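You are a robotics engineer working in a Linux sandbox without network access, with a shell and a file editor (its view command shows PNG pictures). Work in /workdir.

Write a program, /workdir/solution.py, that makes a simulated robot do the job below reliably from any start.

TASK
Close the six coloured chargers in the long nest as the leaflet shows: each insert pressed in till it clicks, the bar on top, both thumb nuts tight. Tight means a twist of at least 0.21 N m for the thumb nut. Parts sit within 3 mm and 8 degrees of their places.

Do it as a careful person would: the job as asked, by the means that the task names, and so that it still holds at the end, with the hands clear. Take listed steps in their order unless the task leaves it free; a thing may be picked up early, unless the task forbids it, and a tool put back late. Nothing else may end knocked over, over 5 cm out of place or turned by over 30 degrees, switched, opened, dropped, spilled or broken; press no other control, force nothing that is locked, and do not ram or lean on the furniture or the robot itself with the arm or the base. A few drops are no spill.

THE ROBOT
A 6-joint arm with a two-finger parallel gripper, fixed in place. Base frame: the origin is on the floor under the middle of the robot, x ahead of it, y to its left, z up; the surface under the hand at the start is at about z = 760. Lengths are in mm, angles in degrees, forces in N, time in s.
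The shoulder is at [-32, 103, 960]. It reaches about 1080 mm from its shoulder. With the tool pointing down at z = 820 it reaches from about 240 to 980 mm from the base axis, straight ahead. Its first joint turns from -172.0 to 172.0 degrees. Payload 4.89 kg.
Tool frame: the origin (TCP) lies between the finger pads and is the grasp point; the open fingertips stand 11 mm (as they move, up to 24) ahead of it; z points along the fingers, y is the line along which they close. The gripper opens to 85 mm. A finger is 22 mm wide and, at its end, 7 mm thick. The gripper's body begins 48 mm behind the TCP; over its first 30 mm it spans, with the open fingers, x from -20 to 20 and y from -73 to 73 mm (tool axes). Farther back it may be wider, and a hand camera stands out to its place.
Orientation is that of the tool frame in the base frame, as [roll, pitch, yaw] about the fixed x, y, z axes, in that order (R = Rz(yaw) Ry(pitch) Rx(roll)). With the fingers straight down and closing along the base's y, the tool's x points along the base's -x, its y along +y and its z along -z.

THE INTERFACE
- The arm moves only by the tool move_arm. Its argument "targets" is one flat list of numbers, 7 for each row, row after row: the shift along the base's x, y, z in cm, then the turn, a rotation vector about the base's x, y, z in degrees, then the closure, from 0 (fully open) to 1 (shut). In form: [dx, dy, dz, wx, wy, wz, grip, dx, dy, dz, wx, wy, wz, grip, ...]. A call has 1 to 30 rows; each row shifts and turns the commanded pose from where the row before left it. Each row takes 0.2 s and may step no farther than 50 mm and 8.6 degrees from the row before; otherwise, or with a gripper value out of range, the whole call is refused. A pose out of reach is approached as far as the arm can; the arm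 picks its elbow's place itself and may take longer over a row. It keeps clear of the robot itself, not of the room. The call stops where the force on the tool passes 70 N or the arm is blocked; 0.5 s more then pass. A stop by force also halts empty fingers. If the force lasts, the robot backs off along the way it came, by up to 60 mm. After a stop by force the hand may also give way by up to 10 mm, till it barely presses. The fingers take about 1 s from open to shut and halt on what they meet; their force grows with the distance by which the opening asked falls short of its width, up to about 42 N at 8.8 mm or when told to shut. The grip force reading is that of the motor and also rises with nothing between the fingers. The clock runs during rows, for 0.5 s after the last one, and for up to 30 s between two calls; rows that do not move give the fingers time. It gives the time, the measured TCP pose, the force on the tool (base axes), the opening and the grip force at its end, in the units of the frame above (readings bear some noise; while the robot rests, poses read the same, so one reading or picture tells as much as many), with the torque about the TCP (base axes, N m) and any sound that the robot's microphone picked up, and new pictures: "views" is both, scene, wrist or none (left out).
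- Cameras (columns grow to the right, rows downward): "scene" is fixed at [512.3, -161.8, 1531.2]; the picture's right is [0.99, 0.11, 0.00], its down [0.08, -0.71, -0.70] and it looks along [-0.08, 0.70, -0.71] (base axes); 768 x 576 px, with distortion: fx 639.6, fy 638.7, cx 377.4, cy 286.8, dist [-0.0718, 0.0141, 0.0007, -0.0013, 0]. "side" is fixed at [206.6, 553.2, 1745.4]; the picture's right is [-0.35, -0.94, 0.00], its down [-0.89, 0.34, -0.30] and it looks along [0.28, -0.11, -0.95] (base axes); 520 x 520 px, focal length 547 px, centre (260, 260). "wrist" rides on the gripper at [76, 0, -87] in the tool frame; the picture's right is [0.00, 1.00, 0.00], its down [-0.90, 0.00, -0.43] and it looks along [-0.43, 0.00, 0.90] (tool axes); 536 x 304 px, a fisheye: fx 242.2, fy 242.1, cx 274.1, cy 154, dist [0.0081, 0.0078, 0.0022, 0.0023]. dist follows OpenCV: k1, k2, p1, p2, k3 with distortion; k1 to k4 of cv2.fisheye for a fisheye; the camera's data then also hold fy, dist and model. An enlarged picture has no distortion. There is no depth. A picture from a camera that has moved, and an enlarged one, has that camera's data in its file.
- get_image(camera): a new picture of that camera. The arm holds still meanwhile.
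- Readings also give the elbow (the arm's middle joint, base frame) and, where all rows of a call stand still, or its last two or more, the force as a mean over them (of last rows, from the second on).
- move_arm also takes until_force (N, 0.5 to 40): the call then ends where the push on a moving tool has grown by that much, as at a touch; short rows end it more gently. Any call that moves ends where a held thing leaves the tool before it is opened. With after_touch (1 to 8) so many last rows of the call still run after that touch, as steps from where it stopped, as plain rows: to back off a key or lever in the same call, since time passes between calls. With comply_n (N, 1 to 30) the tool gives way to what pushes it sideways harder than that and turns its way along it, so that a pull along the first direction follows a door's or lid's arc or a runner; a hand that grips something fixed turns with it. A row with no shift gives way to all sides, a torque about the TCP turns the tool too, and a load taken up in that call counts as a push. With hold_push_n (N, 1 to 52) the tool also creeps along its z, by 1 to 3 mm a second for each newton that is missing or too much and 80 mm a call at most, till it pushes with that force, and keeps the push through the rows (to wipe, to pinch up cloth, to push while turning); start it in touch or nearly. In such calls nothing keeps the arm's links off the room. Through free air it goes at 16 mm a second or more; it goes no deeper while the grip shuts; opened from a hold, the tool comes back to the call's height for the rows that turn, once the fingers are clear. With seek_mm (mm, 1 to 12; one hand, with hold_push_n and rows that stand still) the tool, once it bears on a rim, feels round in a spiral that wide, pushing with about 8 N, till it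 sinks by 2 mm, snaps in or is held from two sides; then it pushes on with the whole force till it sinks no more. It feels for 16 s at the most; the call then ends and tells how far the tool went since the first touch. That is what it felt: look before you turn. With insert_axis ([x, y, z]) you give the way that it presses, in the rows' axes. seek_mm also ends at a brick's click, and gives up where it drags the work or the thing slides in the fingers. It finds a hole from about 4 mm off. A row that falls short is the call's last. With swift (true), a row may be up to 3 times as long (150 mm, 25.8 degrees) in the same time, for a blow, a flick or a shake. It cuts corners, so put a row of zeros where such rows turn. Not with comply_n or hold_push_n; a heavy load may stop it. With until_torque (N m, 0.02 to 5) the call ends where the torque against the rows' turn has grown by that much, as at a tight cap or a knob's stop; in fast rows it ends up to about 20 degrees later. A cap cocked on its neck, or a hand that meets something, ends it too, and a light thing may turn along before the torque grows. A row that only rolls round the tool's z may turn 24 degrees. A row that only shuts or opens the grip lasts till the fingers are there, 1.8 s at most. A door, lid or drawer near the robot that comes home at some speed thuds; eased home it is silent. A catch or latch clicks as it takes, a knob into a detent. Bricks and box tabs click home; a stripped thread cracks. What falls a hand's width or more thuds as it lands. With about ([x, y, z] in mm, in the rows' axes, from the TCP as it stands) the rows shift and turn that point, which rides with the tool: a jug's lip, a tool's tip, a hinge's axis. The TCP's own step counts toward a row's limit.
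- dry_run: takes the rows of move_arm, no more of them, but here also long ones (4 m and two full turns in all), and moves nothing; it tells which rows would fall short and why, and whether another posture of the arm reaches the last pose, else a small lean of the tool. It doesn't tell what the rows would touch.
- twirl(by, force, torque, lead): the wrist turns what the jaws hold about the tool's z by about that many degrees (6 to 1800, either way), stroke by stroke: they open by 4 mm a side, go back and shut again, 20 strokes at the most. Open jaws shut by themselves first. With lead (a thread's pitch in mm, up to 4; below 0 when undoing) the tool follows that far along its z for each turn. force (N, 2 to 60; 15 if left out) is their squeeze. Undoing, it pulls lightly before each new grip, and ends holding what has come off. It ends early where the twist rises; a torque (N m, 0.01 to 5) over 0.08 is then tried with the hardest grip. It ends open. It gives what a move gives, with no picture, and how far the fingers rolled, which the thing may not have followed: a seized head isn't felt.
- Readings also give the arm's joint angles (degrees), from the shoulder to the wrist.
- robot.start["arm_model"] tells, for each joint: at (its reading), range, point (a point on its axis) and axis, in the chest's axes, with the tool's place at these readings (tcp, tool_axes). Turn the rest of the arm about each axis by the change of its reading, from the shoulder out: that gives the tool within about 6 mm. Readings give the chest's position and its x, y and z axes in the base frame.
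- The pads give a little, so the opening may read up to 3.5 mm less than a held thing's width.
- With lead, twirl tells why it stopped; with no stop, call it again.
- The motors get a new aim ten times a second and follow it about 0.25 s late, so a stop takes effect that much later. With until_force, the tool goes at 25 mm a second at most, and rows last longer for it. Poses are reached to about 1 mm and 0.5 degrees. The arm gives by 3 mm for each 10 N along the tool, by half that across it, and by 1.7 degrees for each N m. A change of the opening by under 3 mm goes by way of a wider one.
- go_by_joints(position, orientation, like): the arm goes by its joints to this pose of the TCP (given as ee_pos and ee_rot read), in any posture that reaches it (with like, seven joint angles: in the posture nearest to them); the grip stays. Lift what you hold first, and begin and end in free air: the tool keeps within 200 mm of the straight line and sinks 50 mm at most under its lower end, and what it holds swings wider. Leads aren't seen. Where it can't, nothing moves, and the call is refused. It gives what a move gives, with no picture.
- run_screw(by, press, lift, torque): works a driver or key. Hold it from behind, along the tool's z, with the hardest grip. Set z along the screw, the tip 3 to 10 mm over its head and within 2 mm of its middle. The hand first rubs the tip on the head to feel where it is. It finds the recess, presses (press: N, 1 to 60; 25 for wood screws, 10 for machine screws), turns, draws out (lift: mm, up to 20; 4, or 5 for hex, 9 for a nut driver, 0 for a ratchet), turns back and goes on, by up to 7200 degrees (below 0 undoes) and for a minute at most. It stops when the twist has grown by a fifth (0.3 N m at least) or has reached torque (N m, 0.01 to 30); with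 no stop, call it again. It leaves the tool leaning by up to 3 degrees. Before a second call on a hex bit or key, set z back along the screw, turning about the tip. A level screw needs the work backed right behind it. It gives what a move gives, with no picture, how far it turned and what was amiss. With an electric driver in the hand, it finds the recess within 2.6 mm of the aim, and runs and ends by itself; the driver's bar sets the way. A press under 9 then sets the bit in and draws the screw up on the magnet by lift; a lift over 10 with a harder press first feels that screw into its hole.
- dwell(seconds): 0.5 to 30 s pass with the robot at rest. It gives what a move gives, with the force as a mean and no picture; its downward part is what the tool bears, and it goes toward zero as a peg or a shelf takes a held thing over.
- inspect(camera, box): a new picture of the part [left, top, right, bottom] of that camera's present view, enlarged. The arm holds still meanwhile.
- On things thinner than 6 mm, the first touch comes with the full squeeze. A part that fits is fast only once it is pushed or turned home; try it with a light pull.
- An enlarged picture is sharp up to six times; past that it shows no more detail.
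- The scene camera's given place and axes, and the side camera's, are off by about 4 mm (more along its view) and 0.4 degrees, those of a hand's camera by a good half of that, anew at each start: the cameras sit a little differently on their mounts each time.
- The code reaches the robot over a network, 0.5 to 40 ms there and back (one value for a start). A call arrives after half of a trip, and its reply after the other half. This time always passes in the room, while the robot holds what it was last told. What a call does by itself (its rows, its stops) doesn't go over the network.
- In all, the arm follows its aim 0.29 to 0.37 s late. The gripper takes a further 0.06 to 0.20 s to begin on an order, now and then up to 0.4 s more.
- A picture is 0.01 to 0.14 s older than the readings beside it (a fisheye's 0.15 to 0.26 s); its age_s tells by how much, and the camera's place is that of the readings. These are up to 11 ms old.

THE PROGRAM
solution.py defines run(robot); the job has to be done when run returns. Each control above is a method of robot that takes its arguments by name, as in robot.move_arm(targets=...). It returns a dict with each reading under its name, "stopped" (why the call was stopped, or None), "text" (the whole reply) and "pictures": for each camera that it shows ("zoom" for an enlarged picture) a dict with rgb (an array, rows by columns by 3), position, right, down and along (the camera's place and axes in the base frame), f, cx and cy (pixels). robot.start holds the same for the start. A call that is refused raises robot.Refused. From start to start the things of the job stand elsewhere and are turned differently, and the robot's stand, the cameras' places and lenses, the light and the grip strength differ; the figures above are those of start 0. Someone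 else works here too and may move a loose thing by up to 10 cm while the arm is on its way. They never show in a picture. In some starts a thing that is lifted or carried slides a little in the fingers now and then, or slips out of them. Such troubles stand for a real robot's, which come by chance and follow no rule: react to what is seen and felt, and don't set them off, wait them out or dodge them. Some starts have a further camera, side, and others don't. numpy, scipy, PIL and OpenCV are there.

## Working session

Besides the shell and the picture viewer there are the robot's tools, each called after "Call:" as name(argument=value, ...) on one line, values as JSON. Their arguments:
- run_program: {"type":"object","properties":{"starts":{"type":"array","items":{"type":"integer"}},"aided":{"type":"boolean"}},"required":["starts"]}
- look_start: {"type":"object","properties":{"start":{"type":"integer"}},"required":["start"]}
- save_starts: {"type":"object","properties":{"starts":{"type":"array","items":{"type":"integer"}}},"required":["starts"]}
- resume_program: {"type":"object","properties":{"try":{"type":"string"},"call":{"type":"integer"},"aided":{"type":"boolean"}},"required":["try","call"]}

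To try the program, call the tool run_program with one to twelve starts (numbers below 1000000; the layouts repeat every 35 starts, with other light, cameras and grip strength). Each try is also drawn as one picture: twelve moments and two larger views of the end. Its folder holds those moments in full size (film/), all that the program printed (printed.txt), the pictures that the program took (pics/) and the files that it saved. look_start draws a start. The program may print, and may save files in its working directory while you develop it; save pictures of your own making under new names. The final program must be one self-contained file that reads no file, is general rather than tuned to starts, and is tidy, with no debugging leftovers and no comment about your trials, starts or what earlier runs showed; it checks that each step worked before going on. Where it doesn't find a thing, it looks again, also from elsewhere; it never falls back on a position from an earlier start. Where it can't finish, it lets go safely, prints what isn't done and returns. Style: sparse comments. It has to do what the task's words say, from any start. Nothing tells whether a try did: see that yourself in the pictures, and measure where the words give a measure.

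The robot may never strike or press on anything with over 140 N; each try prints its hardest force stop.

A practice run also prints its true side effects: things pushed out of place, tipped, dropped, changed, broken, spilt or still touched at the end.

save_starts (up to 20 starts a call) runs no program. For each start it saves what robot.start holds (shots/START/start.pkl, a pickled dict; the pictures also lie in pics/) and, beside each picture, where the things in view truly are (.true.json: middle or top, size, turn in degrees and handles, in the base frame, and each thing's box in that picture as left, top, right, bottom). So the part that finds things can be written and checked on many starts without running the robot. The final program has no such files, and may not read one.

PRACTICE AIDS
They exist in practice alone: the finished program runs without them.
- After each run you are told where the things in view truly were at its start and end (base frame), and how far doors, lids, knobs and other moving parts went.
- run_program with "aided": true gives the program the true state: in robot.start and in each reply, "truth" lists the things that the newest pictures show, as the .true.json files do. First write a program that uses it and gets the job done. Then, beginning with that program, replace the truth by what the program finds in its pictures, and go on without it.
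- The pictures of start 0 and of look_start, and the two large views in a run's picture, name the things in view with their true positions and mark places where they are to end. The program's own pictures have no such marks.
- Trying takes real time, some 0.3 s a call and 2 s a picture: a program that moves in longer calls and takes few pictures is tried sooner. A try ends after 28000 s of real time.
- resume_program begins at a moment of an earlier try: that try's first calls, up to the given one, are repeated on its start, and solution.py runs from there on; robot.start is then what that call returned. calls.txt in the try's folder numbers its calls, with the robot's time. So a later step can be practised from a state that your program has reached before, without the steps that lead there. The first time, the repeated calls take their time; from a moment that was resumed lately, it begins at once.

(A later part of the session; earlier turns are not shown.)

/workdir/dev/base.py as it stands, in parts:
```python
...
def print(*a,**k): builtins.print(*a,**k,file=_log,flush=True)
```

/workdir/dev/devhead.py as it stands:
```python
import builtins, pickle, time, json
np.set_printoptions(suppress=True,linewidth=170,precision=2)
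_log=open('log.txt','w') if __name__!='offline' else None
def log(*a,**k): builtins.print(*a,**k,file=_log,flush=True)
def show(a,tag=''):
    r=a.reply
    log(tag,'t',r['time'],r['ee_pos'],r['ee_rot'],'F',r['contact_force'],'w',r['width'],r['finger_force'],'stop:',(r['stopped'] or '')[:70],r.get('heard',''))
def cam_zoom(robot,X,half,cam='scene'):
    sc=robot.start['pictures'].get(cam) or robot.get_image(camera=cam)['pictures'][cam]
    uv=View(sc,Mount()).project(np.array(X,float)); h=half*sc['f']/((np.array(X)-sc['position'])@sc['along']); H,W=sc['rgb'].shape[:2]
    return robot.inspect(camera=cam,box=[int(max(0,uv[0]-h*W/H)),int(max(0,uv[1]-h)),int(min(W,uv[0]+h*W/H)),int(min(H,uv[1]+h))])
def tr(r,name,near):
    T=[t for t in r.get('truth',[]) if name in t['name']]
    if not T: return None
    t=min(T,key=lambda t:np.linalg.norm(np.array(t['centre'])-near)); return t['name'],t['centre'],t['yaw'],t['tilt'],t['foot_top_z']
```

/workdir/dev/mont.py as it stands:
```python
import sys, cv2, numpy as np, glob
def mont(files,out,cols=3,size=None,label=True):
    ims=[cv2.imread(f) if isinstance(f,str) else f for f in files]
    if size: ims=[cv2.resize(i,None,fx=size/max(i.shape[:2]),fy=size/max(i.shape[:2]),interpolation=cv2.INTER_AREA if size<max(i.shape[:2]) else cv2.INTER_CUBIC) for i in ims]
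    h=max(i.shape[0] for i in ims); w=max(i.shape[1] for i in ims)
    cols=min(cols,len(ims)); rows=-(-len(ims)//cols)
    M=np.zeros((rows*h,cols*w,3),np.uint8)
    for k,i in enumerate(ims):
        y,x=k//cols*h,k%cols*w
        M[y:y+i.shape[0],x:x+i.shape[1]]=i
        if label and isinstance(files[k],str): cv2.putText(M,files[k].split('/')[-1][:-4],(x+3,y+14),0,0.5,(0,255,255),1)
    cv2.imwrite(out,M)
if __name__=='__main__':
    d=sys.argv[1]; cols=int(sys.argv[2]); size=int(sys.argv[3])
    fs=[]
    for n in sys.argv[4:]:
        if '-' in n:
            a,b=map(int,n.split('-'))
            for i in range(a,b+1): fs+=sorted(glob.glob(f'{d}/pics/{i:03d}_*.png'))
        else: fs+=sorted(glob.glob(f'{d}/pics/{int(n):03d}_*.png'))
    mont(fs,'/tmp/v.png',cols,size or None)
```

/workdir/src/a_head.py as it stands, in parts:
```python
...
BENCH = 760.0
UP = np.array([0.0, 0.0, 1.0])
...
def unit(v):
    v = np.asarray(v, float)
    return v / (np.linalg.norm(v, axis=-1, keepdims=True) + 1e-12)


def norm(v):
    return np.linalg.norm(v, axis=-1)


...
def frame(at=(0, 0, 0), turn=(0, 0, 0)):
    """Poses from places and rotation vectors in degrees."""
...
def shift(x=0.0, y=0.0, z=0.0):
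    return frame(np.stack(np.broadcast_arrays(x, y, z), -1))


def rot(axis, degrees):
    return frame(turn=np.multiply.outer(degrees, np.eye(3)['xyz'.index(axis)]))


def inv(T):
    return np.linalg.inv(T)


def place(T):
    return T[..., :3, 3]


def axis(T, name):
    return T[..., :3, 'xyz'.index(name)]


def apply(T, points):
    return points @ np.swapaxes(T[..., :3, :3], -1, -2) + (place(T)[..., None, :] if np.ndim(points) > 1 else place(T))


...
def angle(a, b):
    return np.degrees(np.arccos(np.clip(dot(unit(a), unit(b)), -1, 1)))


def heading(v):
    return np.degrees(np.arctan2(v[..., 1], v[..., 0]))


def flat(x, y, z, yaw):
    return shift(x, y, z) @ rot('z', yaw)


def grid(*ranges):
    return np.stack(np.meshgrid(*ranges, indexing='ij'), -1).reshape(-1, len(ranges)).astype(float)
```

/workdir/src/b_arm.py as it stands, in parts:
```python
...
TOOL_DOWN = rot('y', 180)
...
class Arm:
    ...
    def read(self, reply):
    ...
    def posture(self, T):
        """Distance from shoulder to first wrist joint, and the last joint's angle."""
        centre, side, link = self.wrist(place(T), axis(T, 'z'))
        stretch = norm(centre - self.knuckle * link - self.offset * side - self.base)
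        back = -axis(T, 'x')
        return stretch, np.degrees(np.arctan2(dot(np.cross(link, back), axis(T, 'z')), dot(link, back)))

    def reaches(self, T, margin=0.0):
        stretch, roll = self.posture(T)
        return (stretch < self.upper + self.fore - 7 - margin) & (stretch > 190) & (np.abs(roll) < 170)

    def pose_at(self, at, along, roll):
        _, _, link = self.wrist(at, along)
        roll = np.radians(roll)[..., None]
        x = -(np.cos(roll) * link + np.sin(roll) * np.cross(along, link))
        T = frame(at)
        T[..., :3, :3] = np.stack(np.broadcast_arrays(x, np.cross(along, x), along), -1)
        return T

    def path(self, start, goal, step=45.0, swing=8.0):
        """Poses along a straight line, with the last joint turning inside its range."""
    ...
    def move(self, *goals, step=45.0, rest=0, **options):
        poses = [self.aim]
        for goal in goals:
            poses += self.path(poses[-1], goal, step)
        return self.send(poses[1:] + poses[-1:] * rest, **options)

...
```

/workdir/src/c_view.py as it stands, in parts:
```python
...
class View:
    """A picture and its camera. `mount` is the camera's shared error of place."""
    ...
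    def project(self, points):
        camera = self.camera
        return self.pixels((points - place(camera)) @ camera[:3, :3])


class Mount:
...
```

View /tmp/v.png

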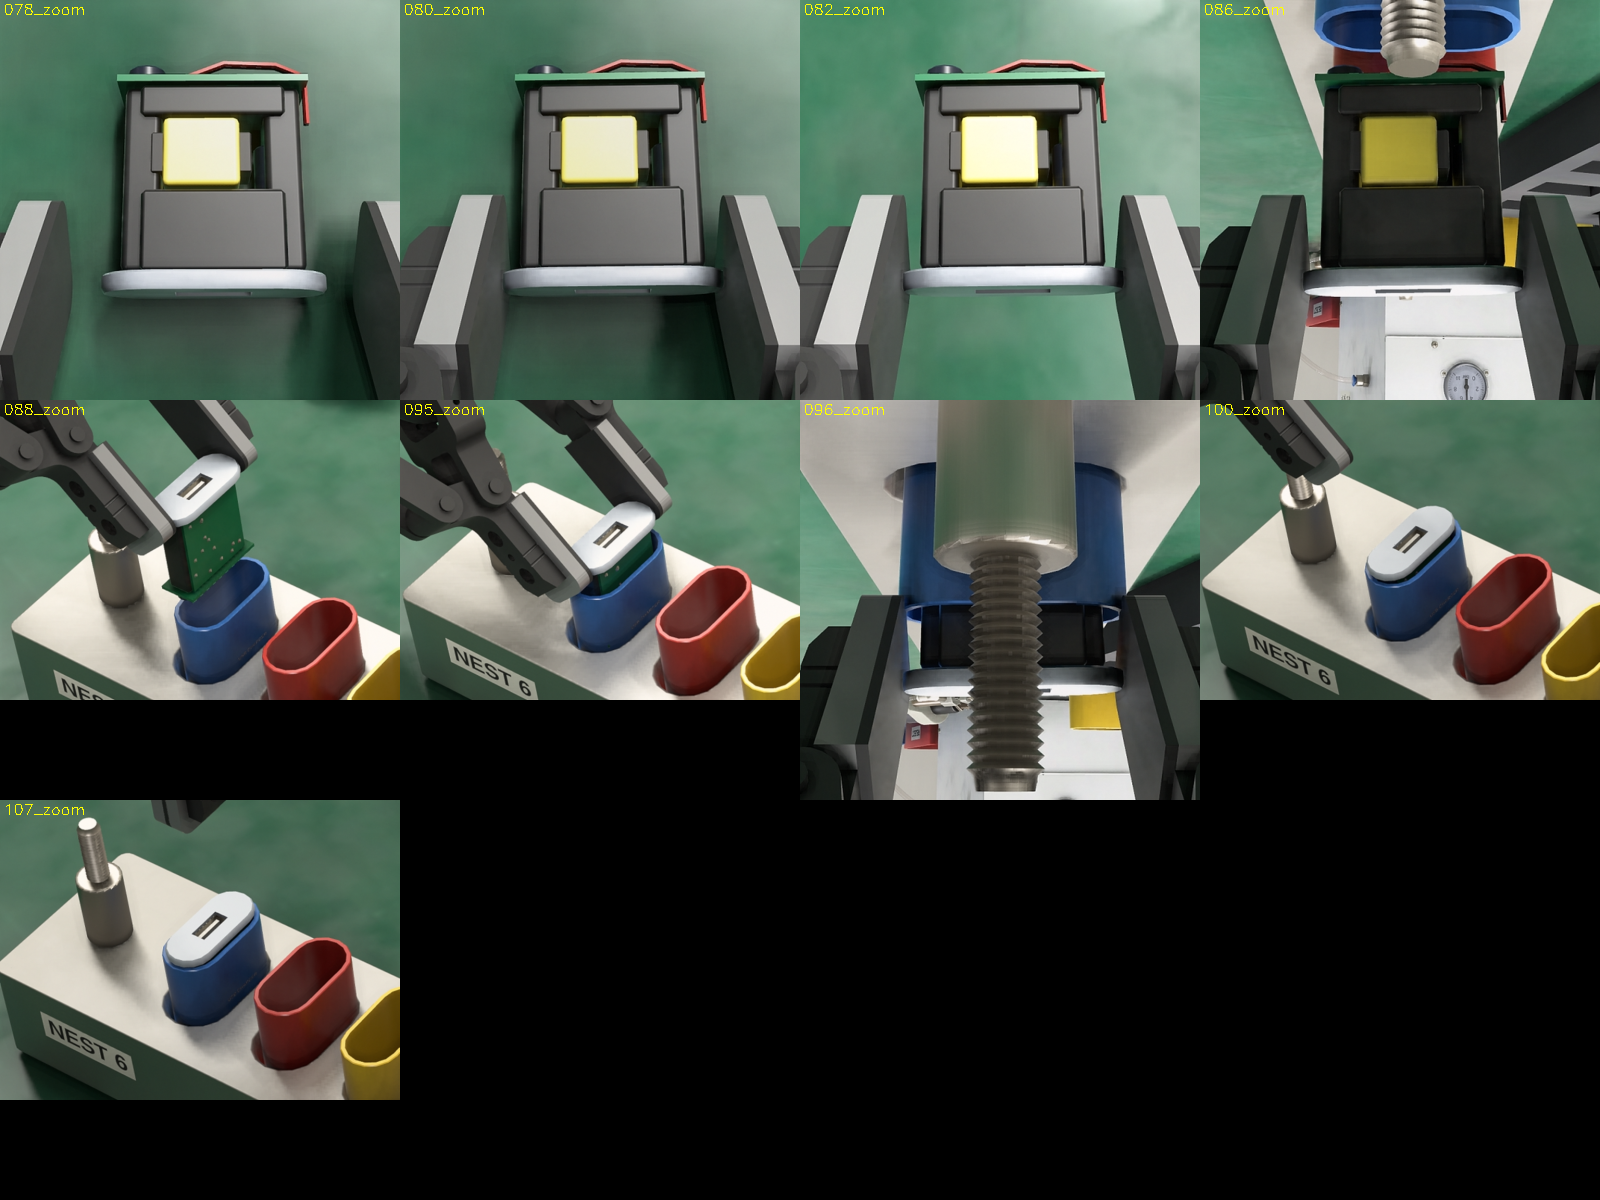

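```bash
cd /workdir; cat > dev/lib.py <<'E'
import sys, json, glob, pickle, numpy as np, cv2
sys.path.insert(0,'/workdir/dev')
from mont import mont
np.set_printoptions(suppress=True,linewidth=170,precision=2)
def load_pic(png):
    d=json.load(open(png[:-4]+'.json')); d['rgb']=cv2.imread(png)[...,::-1].copy()
    for k in ('position','right','down','along'): d[k]=np.array(d[k],float)
    return d
def truth(s):
    T={}
    for f in glob.glob(f'/workdir/shots/{s}/pics/*.true.json'):
        for t in json.load(open(f))['things']: T[(t['name'],tuple(t['centre']))]=t
    return list(T.values())
def source(*names): return '\n\n'.join(open(f'/workdir/src/{n}.py').read().rstrip('\n')+'\n' for n in names)
E
cat runs/007_start1/pics/003_zoom.json; python3 - <<'E'
import sys; sys.path.insert(0,'dev')
from lib import *
exec(source('a_head','b_arm','c_view'))
import matplotlib
E
python3 - <<'E'
import sys; sys.path.insert(0,'dev')
from lib import *
exec(source('a_head','b_arm','c_view'))
img=np.full((800,900,3),255,np.uint8)
P=lambda p:(int(450+p[0]),int(350-p[1]))
cv2.rectangle(img,P((-175,100)),P((175,-100)),(0,0,0))
ims=[]
for s in range(20):
    T=truth(s)
    ins=[np.array(t['centre'][:2]) for t in T if 'insert' in t['name'] and t['centre'][2]==789]
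    bar=[t for t in T if 'bar' in t['name']][0]
    u=np.array([1,-1])/2**.5; v=np.array([1,1])/2**.5
    cy=np.mean([p@v for p in ins]); cx=np.array(bar['centre'][:2])@u
    cx=round(cx/25)*25 if 0 else cx
    k=(ins[0]@u-23-cx)/46; cx+=(k-round(k))*46
    C=cx*u+cy*v
    sc=pickle.load(open(f'shots/{s}/start.pkl','rb'))['pictures']['scene']; A=sc['position']+sc['along']*(BENCH-sc['position'][2])/sc['along'][2]
    print(s,C,'aim',(A[:2]-C)@u,(A[:2]-C)@v, 'ee',pickle.load(open(f'shots/{s}/start.pkl','rb'))['ee_pos'], {t['yaw'] for t in T if t['centre'][2]==789})
    for t in T:
        p=np.array(t['centre'][:2])-C; p=(p@u,p@v)
        col={'cas':(0,0,255),'ins':(0,150,0),'nut':(0,180,255),'nes':(255,0,0),'bar':(200,0,200)}[t['name'].split()[1][:3]]
        cv2.circle(img,P(p),4,col,-1)
        if 'nest' in t['name']:
            d=np.array([np.cos(np.radians(t['yaw']+45)),np.sin(np.radians(t['yaw']+45))])*165; cv2.line(img,P(p-d),P(p+d),col)
    V=View(sc,Mount()); g=grid(np.arange(450,-400,-2.),np.arange(-450,450,2.)); X=np.c_[C+g[:,1:]*u+g[:,:1]*v,np.full(len(g),760.)]
    uv=V.project(X).reshape(425,450,2).astype(np.float32); ims.append(cv2.remap(sc['rgb'][...,::-1],uv[...,0],uv[...,1],1))
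cv2.imwrite('/tmp/d.png',img)
mont([img]+ims[:19],'/tmp/v.png',5,380)
E
```

```text
{"position": [385.8, 590.1, 1208.5], "right": [0.71, 0.7042, 0.0009], "down": [0.6921, -0.698, 0.1837], "along": [0.13, -0.1297, -0.983], "f": 311.2, "cx": 194.5, "cy": 332.3, "age_s": 0.217}0 [577.79 546.21] aim -140.01465047101735 -68.29541304844189 ee [343.4, 433.6, 1076.6] {45.0}
1 [609.84 514.16] aim -228.00114505293178 -46.88024777430453 ee [60.3, 476.0, 1110.5] {45.0}
2 [648.26 546.74] aim -76.32721551759182 -94.9970602226043 ee [420.2, 437.5, 1037.1] {45.0}
3 [648.32 617.68] aim 75.33633304128146 -119.50068830873619 ee [427.7, 404.2, 1017.9] {45.0}
4 [648.79 617.21] aim -161.73773814169712 -83.25489212632787 ee [139.2, 517.8, 1109.6] {45.0}
5 [603.15 573.52] aim 305.0481593876187 -55.15345961993866 ee [156.9, 532.7, 1104.2] {46.0}
6 [718.93 334.4 ] aim -80.27239150052725 -113.64378521796752 ee [528.8, 205.5, 1071.3] {45.0}
7 [544.71 721.13] aim 213.83900900285246 -141.09733928622197 ee [555.1, 75.1, 1057.1] {45.0}
8 [577.21 617.79] aim 145.45849302466908 -135.67523677689655 ee [379.0, 441.3, 1045.7] {45.0}
9 [613.26 581.74] aim 203.80095124733282 -135.08764556114488 ee [557.2, -61.1, 1079.1] {45.0}
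10 [648.32 546.68] aim 130.34390273882732 -95.12731536404712 ee [487.4, 261.7, 1084.5] {45.0}
11 [648.52 475.88] aim -186.92694304308523 -89.48248063563355 ee [194.0, 594.1, 1057.7] {45.0}
12 [684.26 511.74] aim -149.37398210708486 -90.01710429682271 ee [526.0, 193.2, 1065.0] {45.0}
13 [577.32 546.68] aim 115.16697552505777 -125.79863585268699 ee [292.3, 411.8, 1107.0] {45.0}
14 [612.96 511.38] aim 179.11533862981474 -140.1009538228412 ee [564.5, 153.6, 1053.2] {45.0}
15 [683.44 652.81] aim -130.76970094888443 -126.65867538494555 ee [465.0, 405.6, 1051.6] {45.0}
16 [683.65 582.02] aim 88.37687053599083 -87.85308191680453 ee [321.5, 407.1, 1115.4] {45.0}
17 [683.19 582.56] aim 210.07328993538866 -99.03333605569625 ee [610.8, 16.1, 1089.5] {45.0}
18 [754.79 582.21] aim 226.17851043274288 -102.47193180109292 ee [510.7, 305.6, 1046.8] {45.0}
19 [612.69 582.06] aim 141.4713511509986 -130.95291183668084 ee [549.1, 64.1, 1046.7] {45.0}Traceback (most recent call last):
  File "<stdin>", line 4, in <module>
ModuleNotFoundError: No module named 'matplotlib'
```

View /tmp/v.png

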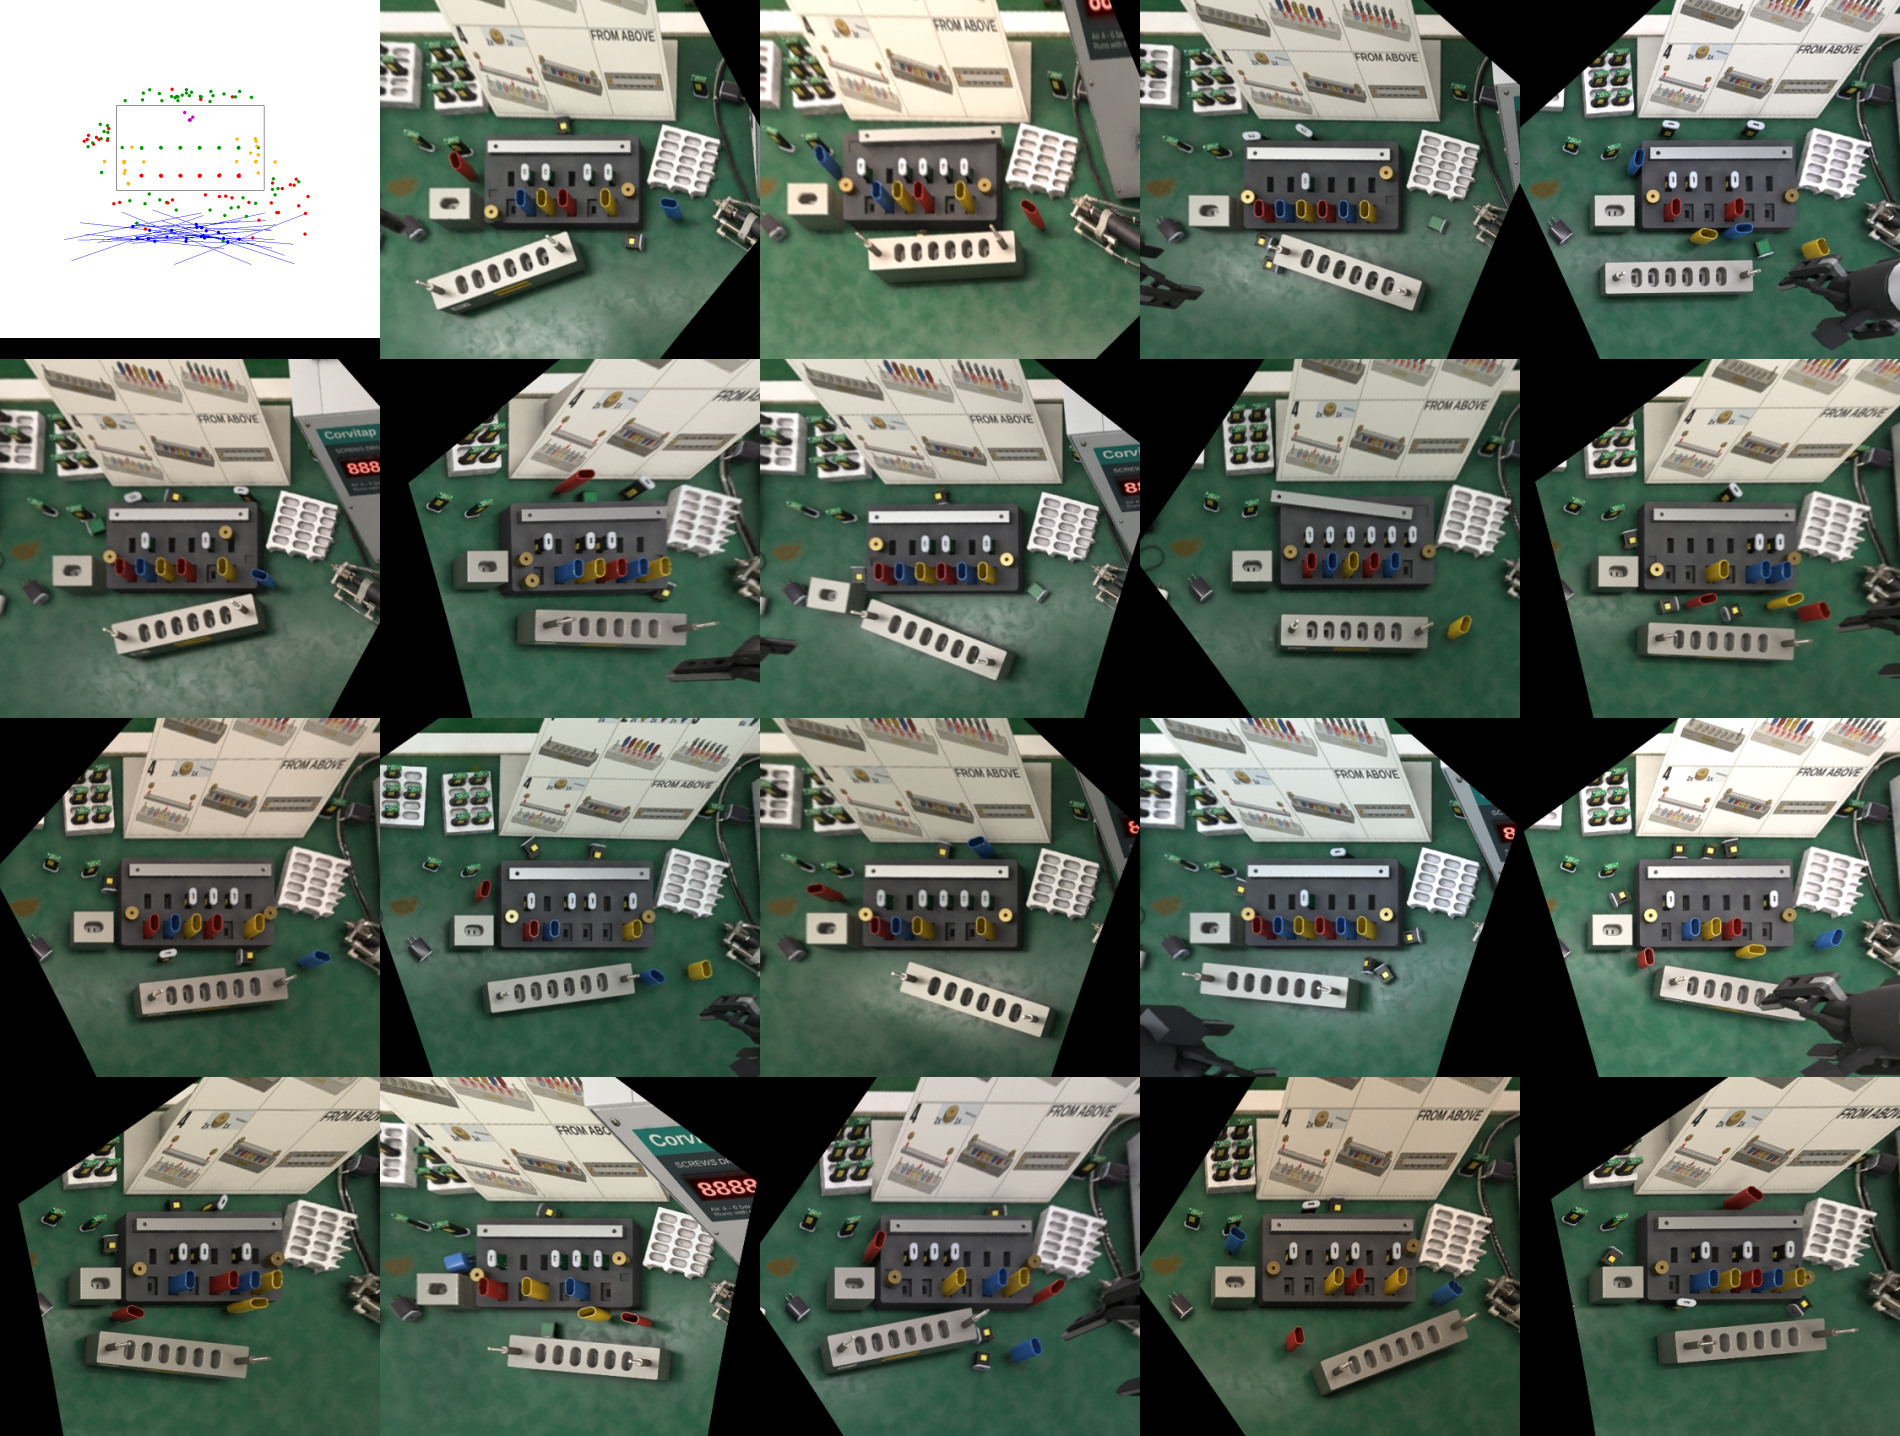

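```bash
cd /workdir; python3 - <<'E'
import sys; sys.path.insert(0,'dev')
from lib import *
exec(source('a_head','b_arm','c_view'))
p=load_pic('start0/pics/000_scene.png'); V=View(p,Mount())
u=np.array([1,-1,0])/2**.5; v=np.array([1,1,0])/2**.5; C=np.array([577.8,546.2,0])
def solve(f,x0,uv): r=least_squares(lambda x:V.project(f(x))-uv,x0); return f(r.x)
W=lambda X:np.array([(X-C)@u,(X-C)@v,X[2]])
bl=solve(lambda x:np.r_[x,762],[600,600],[466,222]); br=solve(lambda x:np.r_[x,762],[600,600],[655,357])
tl=solve(lambda x:bl+v*x[0]+UP*x[1],[100,100],[543,68]); print(W(bl),W(br),W(tl),tl-bl)
ims=[]
for f,z in (('runs/004_start0/pics/141_zoom.png',788),):
    V=View(load_pic(f),Mount()); V.mount.error=frame([-1.5,-1.8,2.1]); print(np.load('/tmp/x6.npy'))
    g=grid(np.arange(200,-200,-.4),np.arange(-300,300,.4)); X=C+g[:,1:]*u+g[:,:1]*v+UP*z
    uv=V.project(X).reshape(1000,1500,2).astype(np.float32); im=cv2.remap(V.rgb[...,::-1],uv[...,0],uv[...,1],2)
    for x in range(-300,300,50): cv2.line(im,(int((x+300)*2.5),0),(int((x+300)*2.5),1000),(0,255,255)); cv2.putText(im,str(x),(int((x+300)*2.5),12),0,.5,(0,255,255))
    for y in range(-200,200,50): cv2.line(im,(0,int((200-y)*2.5)),(1500,int((200-y)*2.5)),(0,255,255)); cv2.putText(im,str(y),(0,int((200-y)*2.5)),0,.5,(0,255,255))
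    cv2.imwrite('/tmp/v.png',im)
E
```

```text
[-167.78  168.51  762.  ] [249.7  168.79 762.  ] [-167.78  318.22 1026.7 ] [105.86 105.86 264.7 ]
[338.02 482.44 801.12 -25.62   0.12   0.04  37.98  43.3   24.52 329.79  69.76  -1.49  -1.8    2.14  -0.21  -0.17  -0.13   0.     0.     0.  ]
```

View /tmp/v.png

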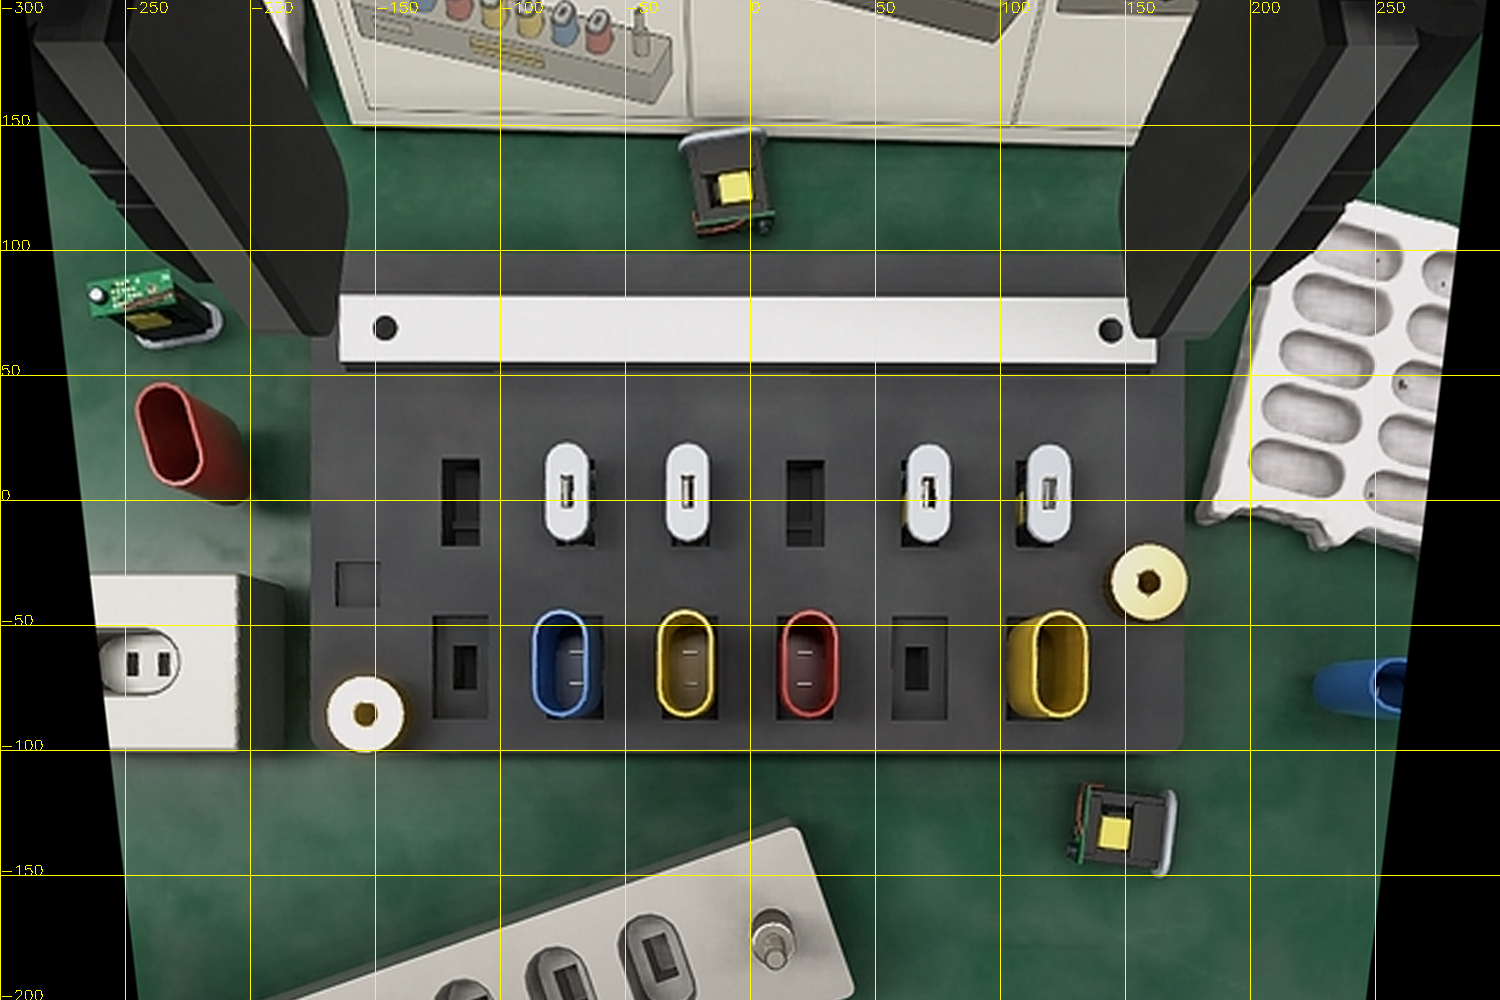

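```bash
cd /workdir; python3 - <<'E'
import sys; sys.path.insert(0,'dev')
from lib import *
D={}
for s in range(20):
    T=truth(s)
    ins=[np.array(t['centre'][:2]) for t in T if 'insert' in t['name'] and t['centre'][2]==789]
    cas=[np.array(t['centre'][:2]) for t in T if 'casing' in t['name'] and t['centre'][2]==793]
    bar=[t for t in T if 'bar' in t['name']][0]
    u=np.array([1,-1])/2**.5; v=np.array([1,1])/2**.5
    cy=np.mean([p@v for p in ins]); cx=np.array(bar['centre'][:2])@u
    k=(ins[0]@u-23-cx)/46; cx+=(k-round(k))*46
    if s==1: cx-=46
    D[tuple(pickle.load(open(f'shots/{s}/start.pkl','rb'))['ee_pos'][:2])]=(s,cx*u+cy*v,T)
pickle.dump(D,open('dev/layouts.pkl','wb'))
E
cat > dev/e10.py <<'E'
def run(robot):
    a=Arm(robot); fish=View(robot.start['pictures']['wrist'],Mount())
    D=pickle.load(open('/workdir/dev/layouts.pkl','rb')); s,C,T=D[min(D,key=lambda k:norm(np.array(k)-robot.start['ee_pos'][:2]))]
    TR=flat(*C,BENCH,-45); out=[]
    def look(tag,X,half,dist,toward=UP):
        X=np.array(X,float); h=max(45,242*np.arctan(half/dist))
        home=unit((a.base-X)*[1,1,0])
        g=grid(np.arange(0,1.5,.1),np.arange(-180,180,15),np.arange(h+1,max(h+2,186-h),20))
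        ray=-unit(unit(toward)+g[:,:1]*home)
        P=a.pose_at(X-ray*dist,ray,g[:,1])@rot('y',25.5+np.degrees((154-g[:,2])/242))@shift(-76,0,87)
        tips=apply(P,np.array([[0,-50,15],[0,50,15],[0,73,-60],[0,-73,-60],[97,0,-84],[-55,0,-85],[0,0,-240.]]))
        loc=apply(inv(TR),tips.reshape(-1,3)).reshape(tips.shape)
        ok=a.reaches(P,8)&(tips[...,2].min(1)>875)&((loc[...,1]-165-loc[...,2]*.57).max(1)<-40)
        cost=g[:,0]*300+np.abs(a.posture(P)[1]-a.posture(a.aim)[1])/6+angle(axis(P,'z'),-UP)+1e6*~ok
        if not ok.any(): log('no station',tag); return
        k=cost.argmin(); a.move(P[k],rest=2); v=g[k,2]
        r=robot.inspect(camera='wrist',box=[int(274-h),int(v-h),int(274+h),int(v+h)])
        p=r['pictures']['zoom']; p['rgb']=cv2.imencode('.png',p['rgb'])[1]
        out.append((tag,X,p,a.pose.copy(),a.opening)); log(tag,g[k],a.reply['stopped'])
    look('over',apply(TR,np.array([0,-60,0.])),320,480)
    for x,y in ((-200,70),(10,70),(220,70),(220,-170),(10,-170),(-200,-170)): look('tile',apply(TR,np.array([x,y,0.])),175,420)
    nest=[t for t in T if 'nest' in t['name']][0]; N=flat(*nest['centre'][:2],802,nest['yaw'])
    for sx,sy in ((-1,-1),(-1,1),(1,1),(1,-1)): look('nest',apply(N,np.array([sx*70,0,0.])),110,270,UP+.5*sy*axis(N,'y'))
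    seen=set()
    for t in sorted(T,key=lambda t:heading(np.array(t['centre'][:2])-C)):
        kind=t['name'].split()[1]; key=(kind,t['centre'][2])
        if kind=='nest' or (key in seen and key in (('casing',793),('insert',789),('nut',793))): continue
        seen.add(key); P=flat(*t['centre'],t['yaw'])
        for sg in (-1,1):
            if kind=='bar': look(t['name'],apply(P,np.array([sg*110,0,6.])),70,250,UP+.3*sg*axis(P,'y'))
            else: look(t['name'],np.array(t['centre'])+UP*8,45,240,UP+.5*sg*axis(P,'y'))
    pickle.dump((s,C,T,out),open('data.pkl','wb'))
    if s<3:
        for k,tilt in ((0,0),(3,45),(5,-45)):
            P=N@flat((k-2.5)*38,0,110,0 if tilt else 90)@TOOL_DOWN@rot('y',tilt)
            if not a.reaches(P): P=P@rot('z',180)
            tang=np.cross(UP,unit((place(P)-a.base)*[1,1,0])); rad=np.cross(tang,UP); E=lambda:np.array([(place(a.pose)-place(P))@w for w in (rad,tang,UP)])
            a.move(shift(z=40)@P); fix=np.zeros(3)
            for i in range(4):
                a.move(frame(fix+tang*3+UP*12)@P,frame(fix+UP*6)@P,frame(fix)@P,step=6); e=E(); log('rep',k,tilt,e); fix-=place(a.pose)-place(P)
            for i in range(3): a.move(shift(z=-3)@a.aim,step=3,until_force=5); log('   down',E())
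            for w in (tang,rad):
                for d in (.5,.5,.5,-.5,-.5,-.5,-.5,-.5,-.5): a.move(frame(w*d)@a.aim); log('     step',d,E())
            robot.dwell(seconds=3); a.move(a.aim); log('   dwell',E()); a.move(shift(z=40)@P)
E
cat src/a_head.py src/b_arm.py src/c_view.py dev/devhead.py dev/e10.py > solution.py; python3 -c "import ast;ast.parse(open('solution.py').read())"
```

```text
(no output)
```

Call:
run_program(starts=[1,2,4,5,12,15], aided=true)

```text
start 1: the program ran to its end; ended at 196 s after 138 calls; force stops 0; side effects: none; picture: runs/014_start1/film.png
truly, at the start (base frame, mm): closing nest middle [492.0, 376.0, 806.0], turned 138.0 degrees; blue casing middle [451.0, 700.0, 788.0], turned 59.0 degrees; red casing middle [696.0, 292.0, 788.0], turned 103.0 degrees; yellow casing middle [515.0, 516.0, 793.0], turned 45.0 degrees; yellow casing middle [612.0, 419.0, 793.0], turned 45.0 degrees; blue casing middle [482.0, 549.0, 793.0], turned 45.0 degrees; red casing middle [547.0, 484.0, 793.0], turned 45.0 degrees; clamp bar middle [660.0, 582.0, 794.0], turned 137.0 degrees; power insert middle [496.0, 628.0, 789.0], turned 45.0 degrees; power insert middle [479.0, 462.0, 767.0], turned -42.0 degrees; power insert middle [561.0, 563.0, 789.0], turned 45.0 degrees; power insert middle [594.0, 530.0, 789.0], turned 45.0 degrees; power insert middle [626.0, 498.0, 789.0], turned 45.0 degrees; power insert middle [659.0, 465.0, 789.0], turned 45.0 degrees; thumb nut middle [444.0, 634.0, 793.0], turned -45.0 degrees; thumb nut middle [665.0, 413.0, 793.0], turned -45.0 degrees
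truly, at the end (base frame, mm): closing nest middle [492.0, 376.0, 806.0], turned 138.0 degrees; blue casing middle [451.0, 700.0, 788.0], turned 59.0 degrees; red casing middle [696.0, 292.0, 788.0], turned 103.0 degrees; yellow casing middle [515.0, 516.0, 793.0], turned 45.0 degrees; yellow casing middle [612.0, 419.0, 793.0], turned 45.0 degrees; blue casing middle [482.0, 549.0, 793.0], turned 45.0 degrees; red casing middle [547.0, 484.0, 793.0], turned 45.0 degrees; clamp bar middle [660.0, 582.0, 794.0], turned 137.0 degrees; power insert middle [496.0, 628.0, 789.0], turned 45.0 degrees; power insert middle [479.0, 462.0, 767.0], turned -42.0 degrees; power insert middle [561.0, 563.0, 789.0], turned 45.0 degrees; power insert middle [594.0, 530.0, 789.0], turned 45.0 degrees; power insert middle [626.0, 498.0, 789.0], turned 45.0 degrees; power insert middle [659.0, 465.0, 789.0], turned 45.0 degrees; thumb nut middle [444.0, 634.0, 793.0], turned -45.0 degrees; thumb nut middle [665.0, 413.0, 793.0], turned -45.0 degrees

start 2: the program ran to its end; ended at 240 s after 151 calls; force stops 0; side effects: none; picture: runs/014_start2/film.png
truly, at the start (base frame, mm): closing nest middle [554.0, 357.0, 806.0], turned 116.0 degrees; blue casing middle [651.0, 451.0, 793.0], turned 45.0 degrees; red casing middle [520.0, 581.0, 793.0], turned 45.0 degrees; yellow casing middle [585.0, 516.0, 793.0], turned 45.0 degrees; yellow casing middle [683.0, 419.0, 793.0], turned 45.0 degrees; blue casing middle [553.0, 549.0, 793.0], turned 45.0 degrees; red casing middle [618.0, 484.0, 793.0], turned 45.0 degrees; clamp bar middle [695.0, 593.0, 792.0], turned -45.0 degrees; power insert middle [707.0, 655.0, 779.0], turned -77.0 degrees;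 power insert middle [459.0, 559.0, 767.0], turned 24.0 degrees; power insert middle [632.0, 563.0, 789.0], turned 45.0 degrees; power insert middle [618.0, 734.0, 779.0], turned -37.0 degrees; power insert middle [773.0, 308.0, 767.0], turned -159.0 degrees; power insert middle [433.0, 509.0, 767.0], turned 29.0 degrees; thumb nut middle [515.0, 634.0, 793.0], turned -45.0 degrees; thumb nut middle [773.0, 453.0, 796.0], turned 134.0 degrees
truly, at the end (base frame, mm): closing nest middle [554.0, 357.0, 806.0], turned 116.0 degrees; blue casing middle [651.0, 451.0, 793.0], turned 45.0 degrees; red casing middle [520.0, 581.0, 793.0], turned 45.0 degrees; yellow casing middle [585.0, 516.0, 793.0], turned 45.0 degrees; yellow casing middle [683.0, 419.0, 793.0], turned 45.0 degrees; blue casing middle [553.0, 549.0, 793.0], turned 45.0 degrees; red casing middle [618.0, 484.0, 793.0], turned 45.0 degrees; clamp bar middle [695.0, 593.0, 792.0], turned -45.0 degrees; power insert middle [707.0, 655.0, 779.0], turned -77.0 degrees; power insert middle [459.0, 559.0, 767.0], turned 24.0 degrees; power insert middle [632.0, 563.0, 789.0], turned 45.0 degrees; power insert middle [618.0, 734.0, 779.0], turned -37.0 degrees; power insert middle [773.0, 308.0, 767.0], turned -159.0 degrees; power insert middle [433.0, 509.0, 767.0], turned 29.0 degrees; thumb nut middle [515.0, 634.0, 793.0], turned -45.0 degrees; thumb nut middle [773.0, 453.0, 796.0], turned 134.0 degrees

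start 4: the program ran to its end; ended at 91 s after 54 calls; force stops 0; side effects: none; picture: runs/014_start4/film.png
truly, at the start (base frame, mm): closing nest middle [527.0, 472.0, 806.0], turned -33.0 degrees; blue casing middle [728.0, 420.0, 788.0], turned -65.0 degrees; red casing middle [520.0, 652.0, 793.0], turned 45.0 degrees; yellow casing middle [585.0, 587.0, 793.0], turned 45.0 degrees; yellow casing middle [683.0, 489.0, 793.0], turned 45.0 degrees; blue casing middle [553.0, 619.0, 793.0], turned 45.0 degrees; red casing middle [618.0, 554.0, 793.0], turned 45.0 degrees; clamp bar middle [695.0, 664.0, 792.0], turned -45.0 degrees; power insert middle [650.0, 777.0, 778.0], turned -24.0 degrees; power insert middle [600.0, 666.0, 789.0], turned 45.0 degrees; power insert middle [714.0, 723.0, 767.0], turned -148.0 degrees; power insert middle [538.0, 807.0, 767.0], turned 67.0 degrees; power insert middle [697.0, 569.0, 789.0], turned 45.0 degrees; power insert middle [836.0, 599.0, 779.0], turned 124.0 degrees; thumb nut middle [515.0, 704.0, 793.0], turned -45.0 degrees; thumb nut middle [742.0, 553.0, 796.0], turned 117.0 degrees
truly, at the end (base frame, mm): closing nest middle [527.0, 472.0, 806.0], turned -33.0 degrees; blue casing middle [728.0, 420.0, 788.0], turned -65.0 degrees; red casing middle [520.0, 652.0, 793.0], turned 45.0 degrees; yellow casing middle [585.0, 587.0, 793.0], turned 45.0 degrees; yellow casing middle [683.0, 489.0, 793.0], turned 45.0 degrees; blue casing middle [553.0, 619.0, 793.0], turned 45.0 degrees; red casing middle [618.0, 554.0, 793.0], turned 45.0 degrees; clamp bar middle [695.0, 664.0, 792.0], turned -45.0 degrees; power insert middle [650.0, 777.0, 778.0], turned -24.0 degrees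; power insert middle [600.0, 666.0, 789.0], turned 45.0 degrees; power insert middle [714.0, 723.0, 767.0], turned -148.0 degrees; power insert middle [538.0, 807.0, 767.0], turned 67.0 degrees; power insert middle [697.0, 569.0, 789.0], turned 45.0 degrees; power insert middle [836.0, 599.0, 779.0], turned 124.0 degrees; thumb nut middle [515.0, 704.0, 793.0], turned -45.0 degrees; thumb nut middle [742.0, 553.0, 796.0], turned 117.0 degrees

start 5: the program ran to its end; ended at 120 s after 58 calls; force stops 0; side effects: none; picture: runs/014_start5/film.png
truly, at the start (base frame, mm): closing nest middle [489.0, 420.0, 806.0], turned -47.0 degrees; blue casing middle [607.0, 478.0, 793.0], turned 46.0 degrees; red casing middle [671.0, 702.0, 788.0], turned -42.0 degrees; yellow casing middle [541.0, 542.0, 793.0], turned 46.0 degrees; yellow casing middle [640.0, 446.0, 793.0], turned 46.0 degrees; blue casing middle [508.0, 574.0, 793.0], turned 46.0 degrees; red casing middle [574.0, 510.0, 793.0], turned 46.0 degrees; clamp bar middle [649.0, 621.0, 792.0], turned -44.0 degrees; power insert middle [521.0, 654.0, 789.0], turned 46.0 degrees; power insert middle [706.0, 642.0, 767.0], turned 135.0 degrees; power insert middle [587.0, 590.0, 789.0], turned 46.0 degrees; power insert middle [620.0, 558.0, 789.0], turned 46.0 degrees; power insert middle [781.0, 585.0, 779.0], turned 77.0 degrees; power insert middle [672.0, 366.0, 767.0], turned 112.0 degrees; thumb nut middle [468.0, 659.0, 793.0], turned -44.0 degrees; thumb nut middle [440.0, 616.0, 796.0], turned -17.0 degrees
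truly, at the end (base frame, mm): closing nest middle [489.0, 420.0, 806.0], turned -47.0 degrees; blue casing middle [607.0, 478.0, 793.0], turned 46.0 degrees; red casing middle [671.0, 702.0, 788.0], turned -42.0 degrees; yellow casing middle [541.0, 542.0, 793.0], turned 46.0 degrees; yellow casing middle [640.0, 446.0, 793.0], turned 46.0 degrees; blue casing middle [508.0, 574.0, 793.0], turned 46.0 degrees; red casing middle [574.0, 510.0, 793.0], turned 46.0 degrees; clamp bar middle [649.0, 621.0, 792.0], turned -44.0 degrees; power insert middle [521.0, 654.0, 789.0], turned 46.0 degrees; power insert middle [706.0, 642.0, 767.0], turned 135.0 degrees; power insert middle [587.0, 590.0, 789.0], turned 46.0 degrees; power insert middle [620.0, 558.0, 789.0], turned 46.0 degrees; power insert middle [781.0, 585.0, 779.0], turned 77.0 degrees; power insert middle [672.0, 366.0, 767.0], turned 112.0 degrees; thumb nut middle [468.0, 659.0, 793.0], turned -44.0 degrees; thumb nut middle [440.0, 616.0, 796.0], turned -17.0 degrees

start 12: the program ran to its end; ended at 110 s after 58 calls; force stops 0; side effects: none; picture: runs/014_start12/film.png
truly, at the start (base frame, mm): closing nest middle [479.0, 441.0, 806.0], turned -51.0 degrees; blue casing middle [686.0, 416.0, 793.0], turned 45.0 degrees; red casing middle [556.0, 546.0, 793.0], turned 45.0 degrees; yellow casing middle [621.0, 481.0, 793.0], turned 45.0 degrees; yellow casing middle [718.0, 383.0, 793.0], turned 45.0 degrees; blue casing middle [588.0, 513.0, 793.0], turned 45.0 degrees; red casing middle [653.0, 448.0, 793.0], turned 45.0 degrees; clamp bar middle [730.0, 558.0, 792.0], turned -45.0 degrees; power insert middle [568.0, 683.0, 767.0], turned 116.0 degrees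; power insert middle [653.0, 342.0, 773.0], turned -50.0 degrees; power insert middle [668.0, 528.0, 789.0], turned 45.0 degrees; power insert middle [795.0, 556.0, 779.0], turned 134.0 degrees; power insert middle [664.0, 302.0, 767.0], turned 167.0 degrees; power insert middle [772.0, 320.0, 767.0], turned 56.0 degrees; thumb nut middle [550.0, 598.0, 793.0], turned -45.0 degrees; thumb nut middle [771.0, 378.0, 793.0], turned -45.0 degrees
truly, at the end (base frame, mm): closing nest middle [479.0, 441.0, 806.0], turned -51.0 degrees; blue casing middle [686.0, 416.0, 793.0], turned 45.0 degrees; red casing middle [556.0, 546.0, 793.0], turned 45.0 degrees; yellow casing middle [621.0, 481.0, 793.0], turned 45.0 degrees; yellow casing middle [718.0, 383.0, 793.0], turned 45.0 degrees; blue casing middle [588.0, 513.0, 793.0], turned 45.0 degrees; red casing middle [653.0, 448.0, 793.0], turned 45.0 degrees; clamp bar middle [730.0, 558.0, 792.0], turned -45.0 degrees; power insert middle [568.0, 683.0, 767.0], turned 116.0 degrees; power insert middle [653.0, 342.0, 773.0], turned -50.0 degrees; power insert middle [668.0, 528.0, 789.0], turned 45.0 degrees; power insert middle [795.0, 556.0, 779.0], turned 134.0 degrees; power insert middle [664.0, 302.0, 767.0], turned 167.0 degrees; power insert middle [772.0, 320.0, 767.0], turned 56.0 degrees; thumb nut middle [550.0, 598.0, 793.0], turned -45.0 degrees; thumb nut middle [771.0, 378.0, 793.0], turned -45.0 degrees

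start 15: the program ran to its end; ended at 112 s after 54 calls; force stops 0; side effects: none; picture: runs/014_start15/film.png
truly, at the start (base frame, mm): closing nest middle [588.0, 445.0, 806.0], turned -50.0 degrees; blue casing middle [686.0, 557.0, 793.0], turned 45.0 degrees; red casing middle [556.0, 687.0, 793.0], turned 45.0 degrees; yellow casing middle [621.0, 622.0, 793.0], turned 45.0 degrees; yellow casing middle [670.0, 498.0, 788.0], turned 150.0 degrees; blue casing middle [528.0, 820.0, 770.0], turned -117.0 degrees; red casing middle [727.0, 424.0, 788.0], turned 121.0 degrees; clamp bar middle [730.0, 699.0, 792.0], turned -45.0 degrees; power insert middle [602.0, 734.0, 789.0], turned 45.0 degrees; power insert middle [556.0, 571.0, 767.0], turned 132.0 degrees; power insert middle [747.0, 761.0, 767.0], turned -154.0 degrees; power insert middle [700.0, 636.0, 789.0], turned 45.0 degrees; power insert middle [733.0, 604.0, 789.0], turned 45.0 degrees; power insert middle [765.0, 571.0, 789.0], turned 45.0 degrees; thumb nut middle [550.0, 740.0, 793.0], turned -45.0 degrees; thumb nut middle [798.0, 543.0, 796.0], turned 28.0 degrees
truly, at the end (base frame, mm): closing nest middle [588.0, 445.0, 806.0], turned -50.0 degrees; blue casing middle [686.0, 557.0, 793.0], turned 45.0 degrees; red casing middle [556.0, 687.0, 793.0], turned 45.0 degrees; yellow casing middle [621.0, 622.0, 793.0], turned 45.0 degrees; yellow casing middle [670.0, 498.0, 788.0], turned 150.0 degrees; blue casing middle [528.0, 820.0, 770.0], turned -117.0 degrees; red casing middle [727.0, 424.0, 788.0], turned 121.0 degrees; clamp bar middle [730.0, 699.0, 792.0], turned -45.0 degrees; power insert middle [602.0, 734.0, 789.0], turned 45.0 degrees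; power insert middle [556.0, 571.0, 767.0], turned 132.0 degrees; power insert middle [747.0, 761.0, 767.0], turned -154.0 degrees; power insert middle [700.0, 636.0, 789.0], turned 45.0 degrees; power insert middle [733.0, 604.0, 789.0], turned 45.0 degrees; power insert middle [765.0, 571.0, 789.0], turned 45.0 degrees; thumb nut middle [550.0, 740.0, 793.0], turned -45.0 degrees; thumb nut middle [798.0, 543.0, 796.0], turned 28.0 degrees
```

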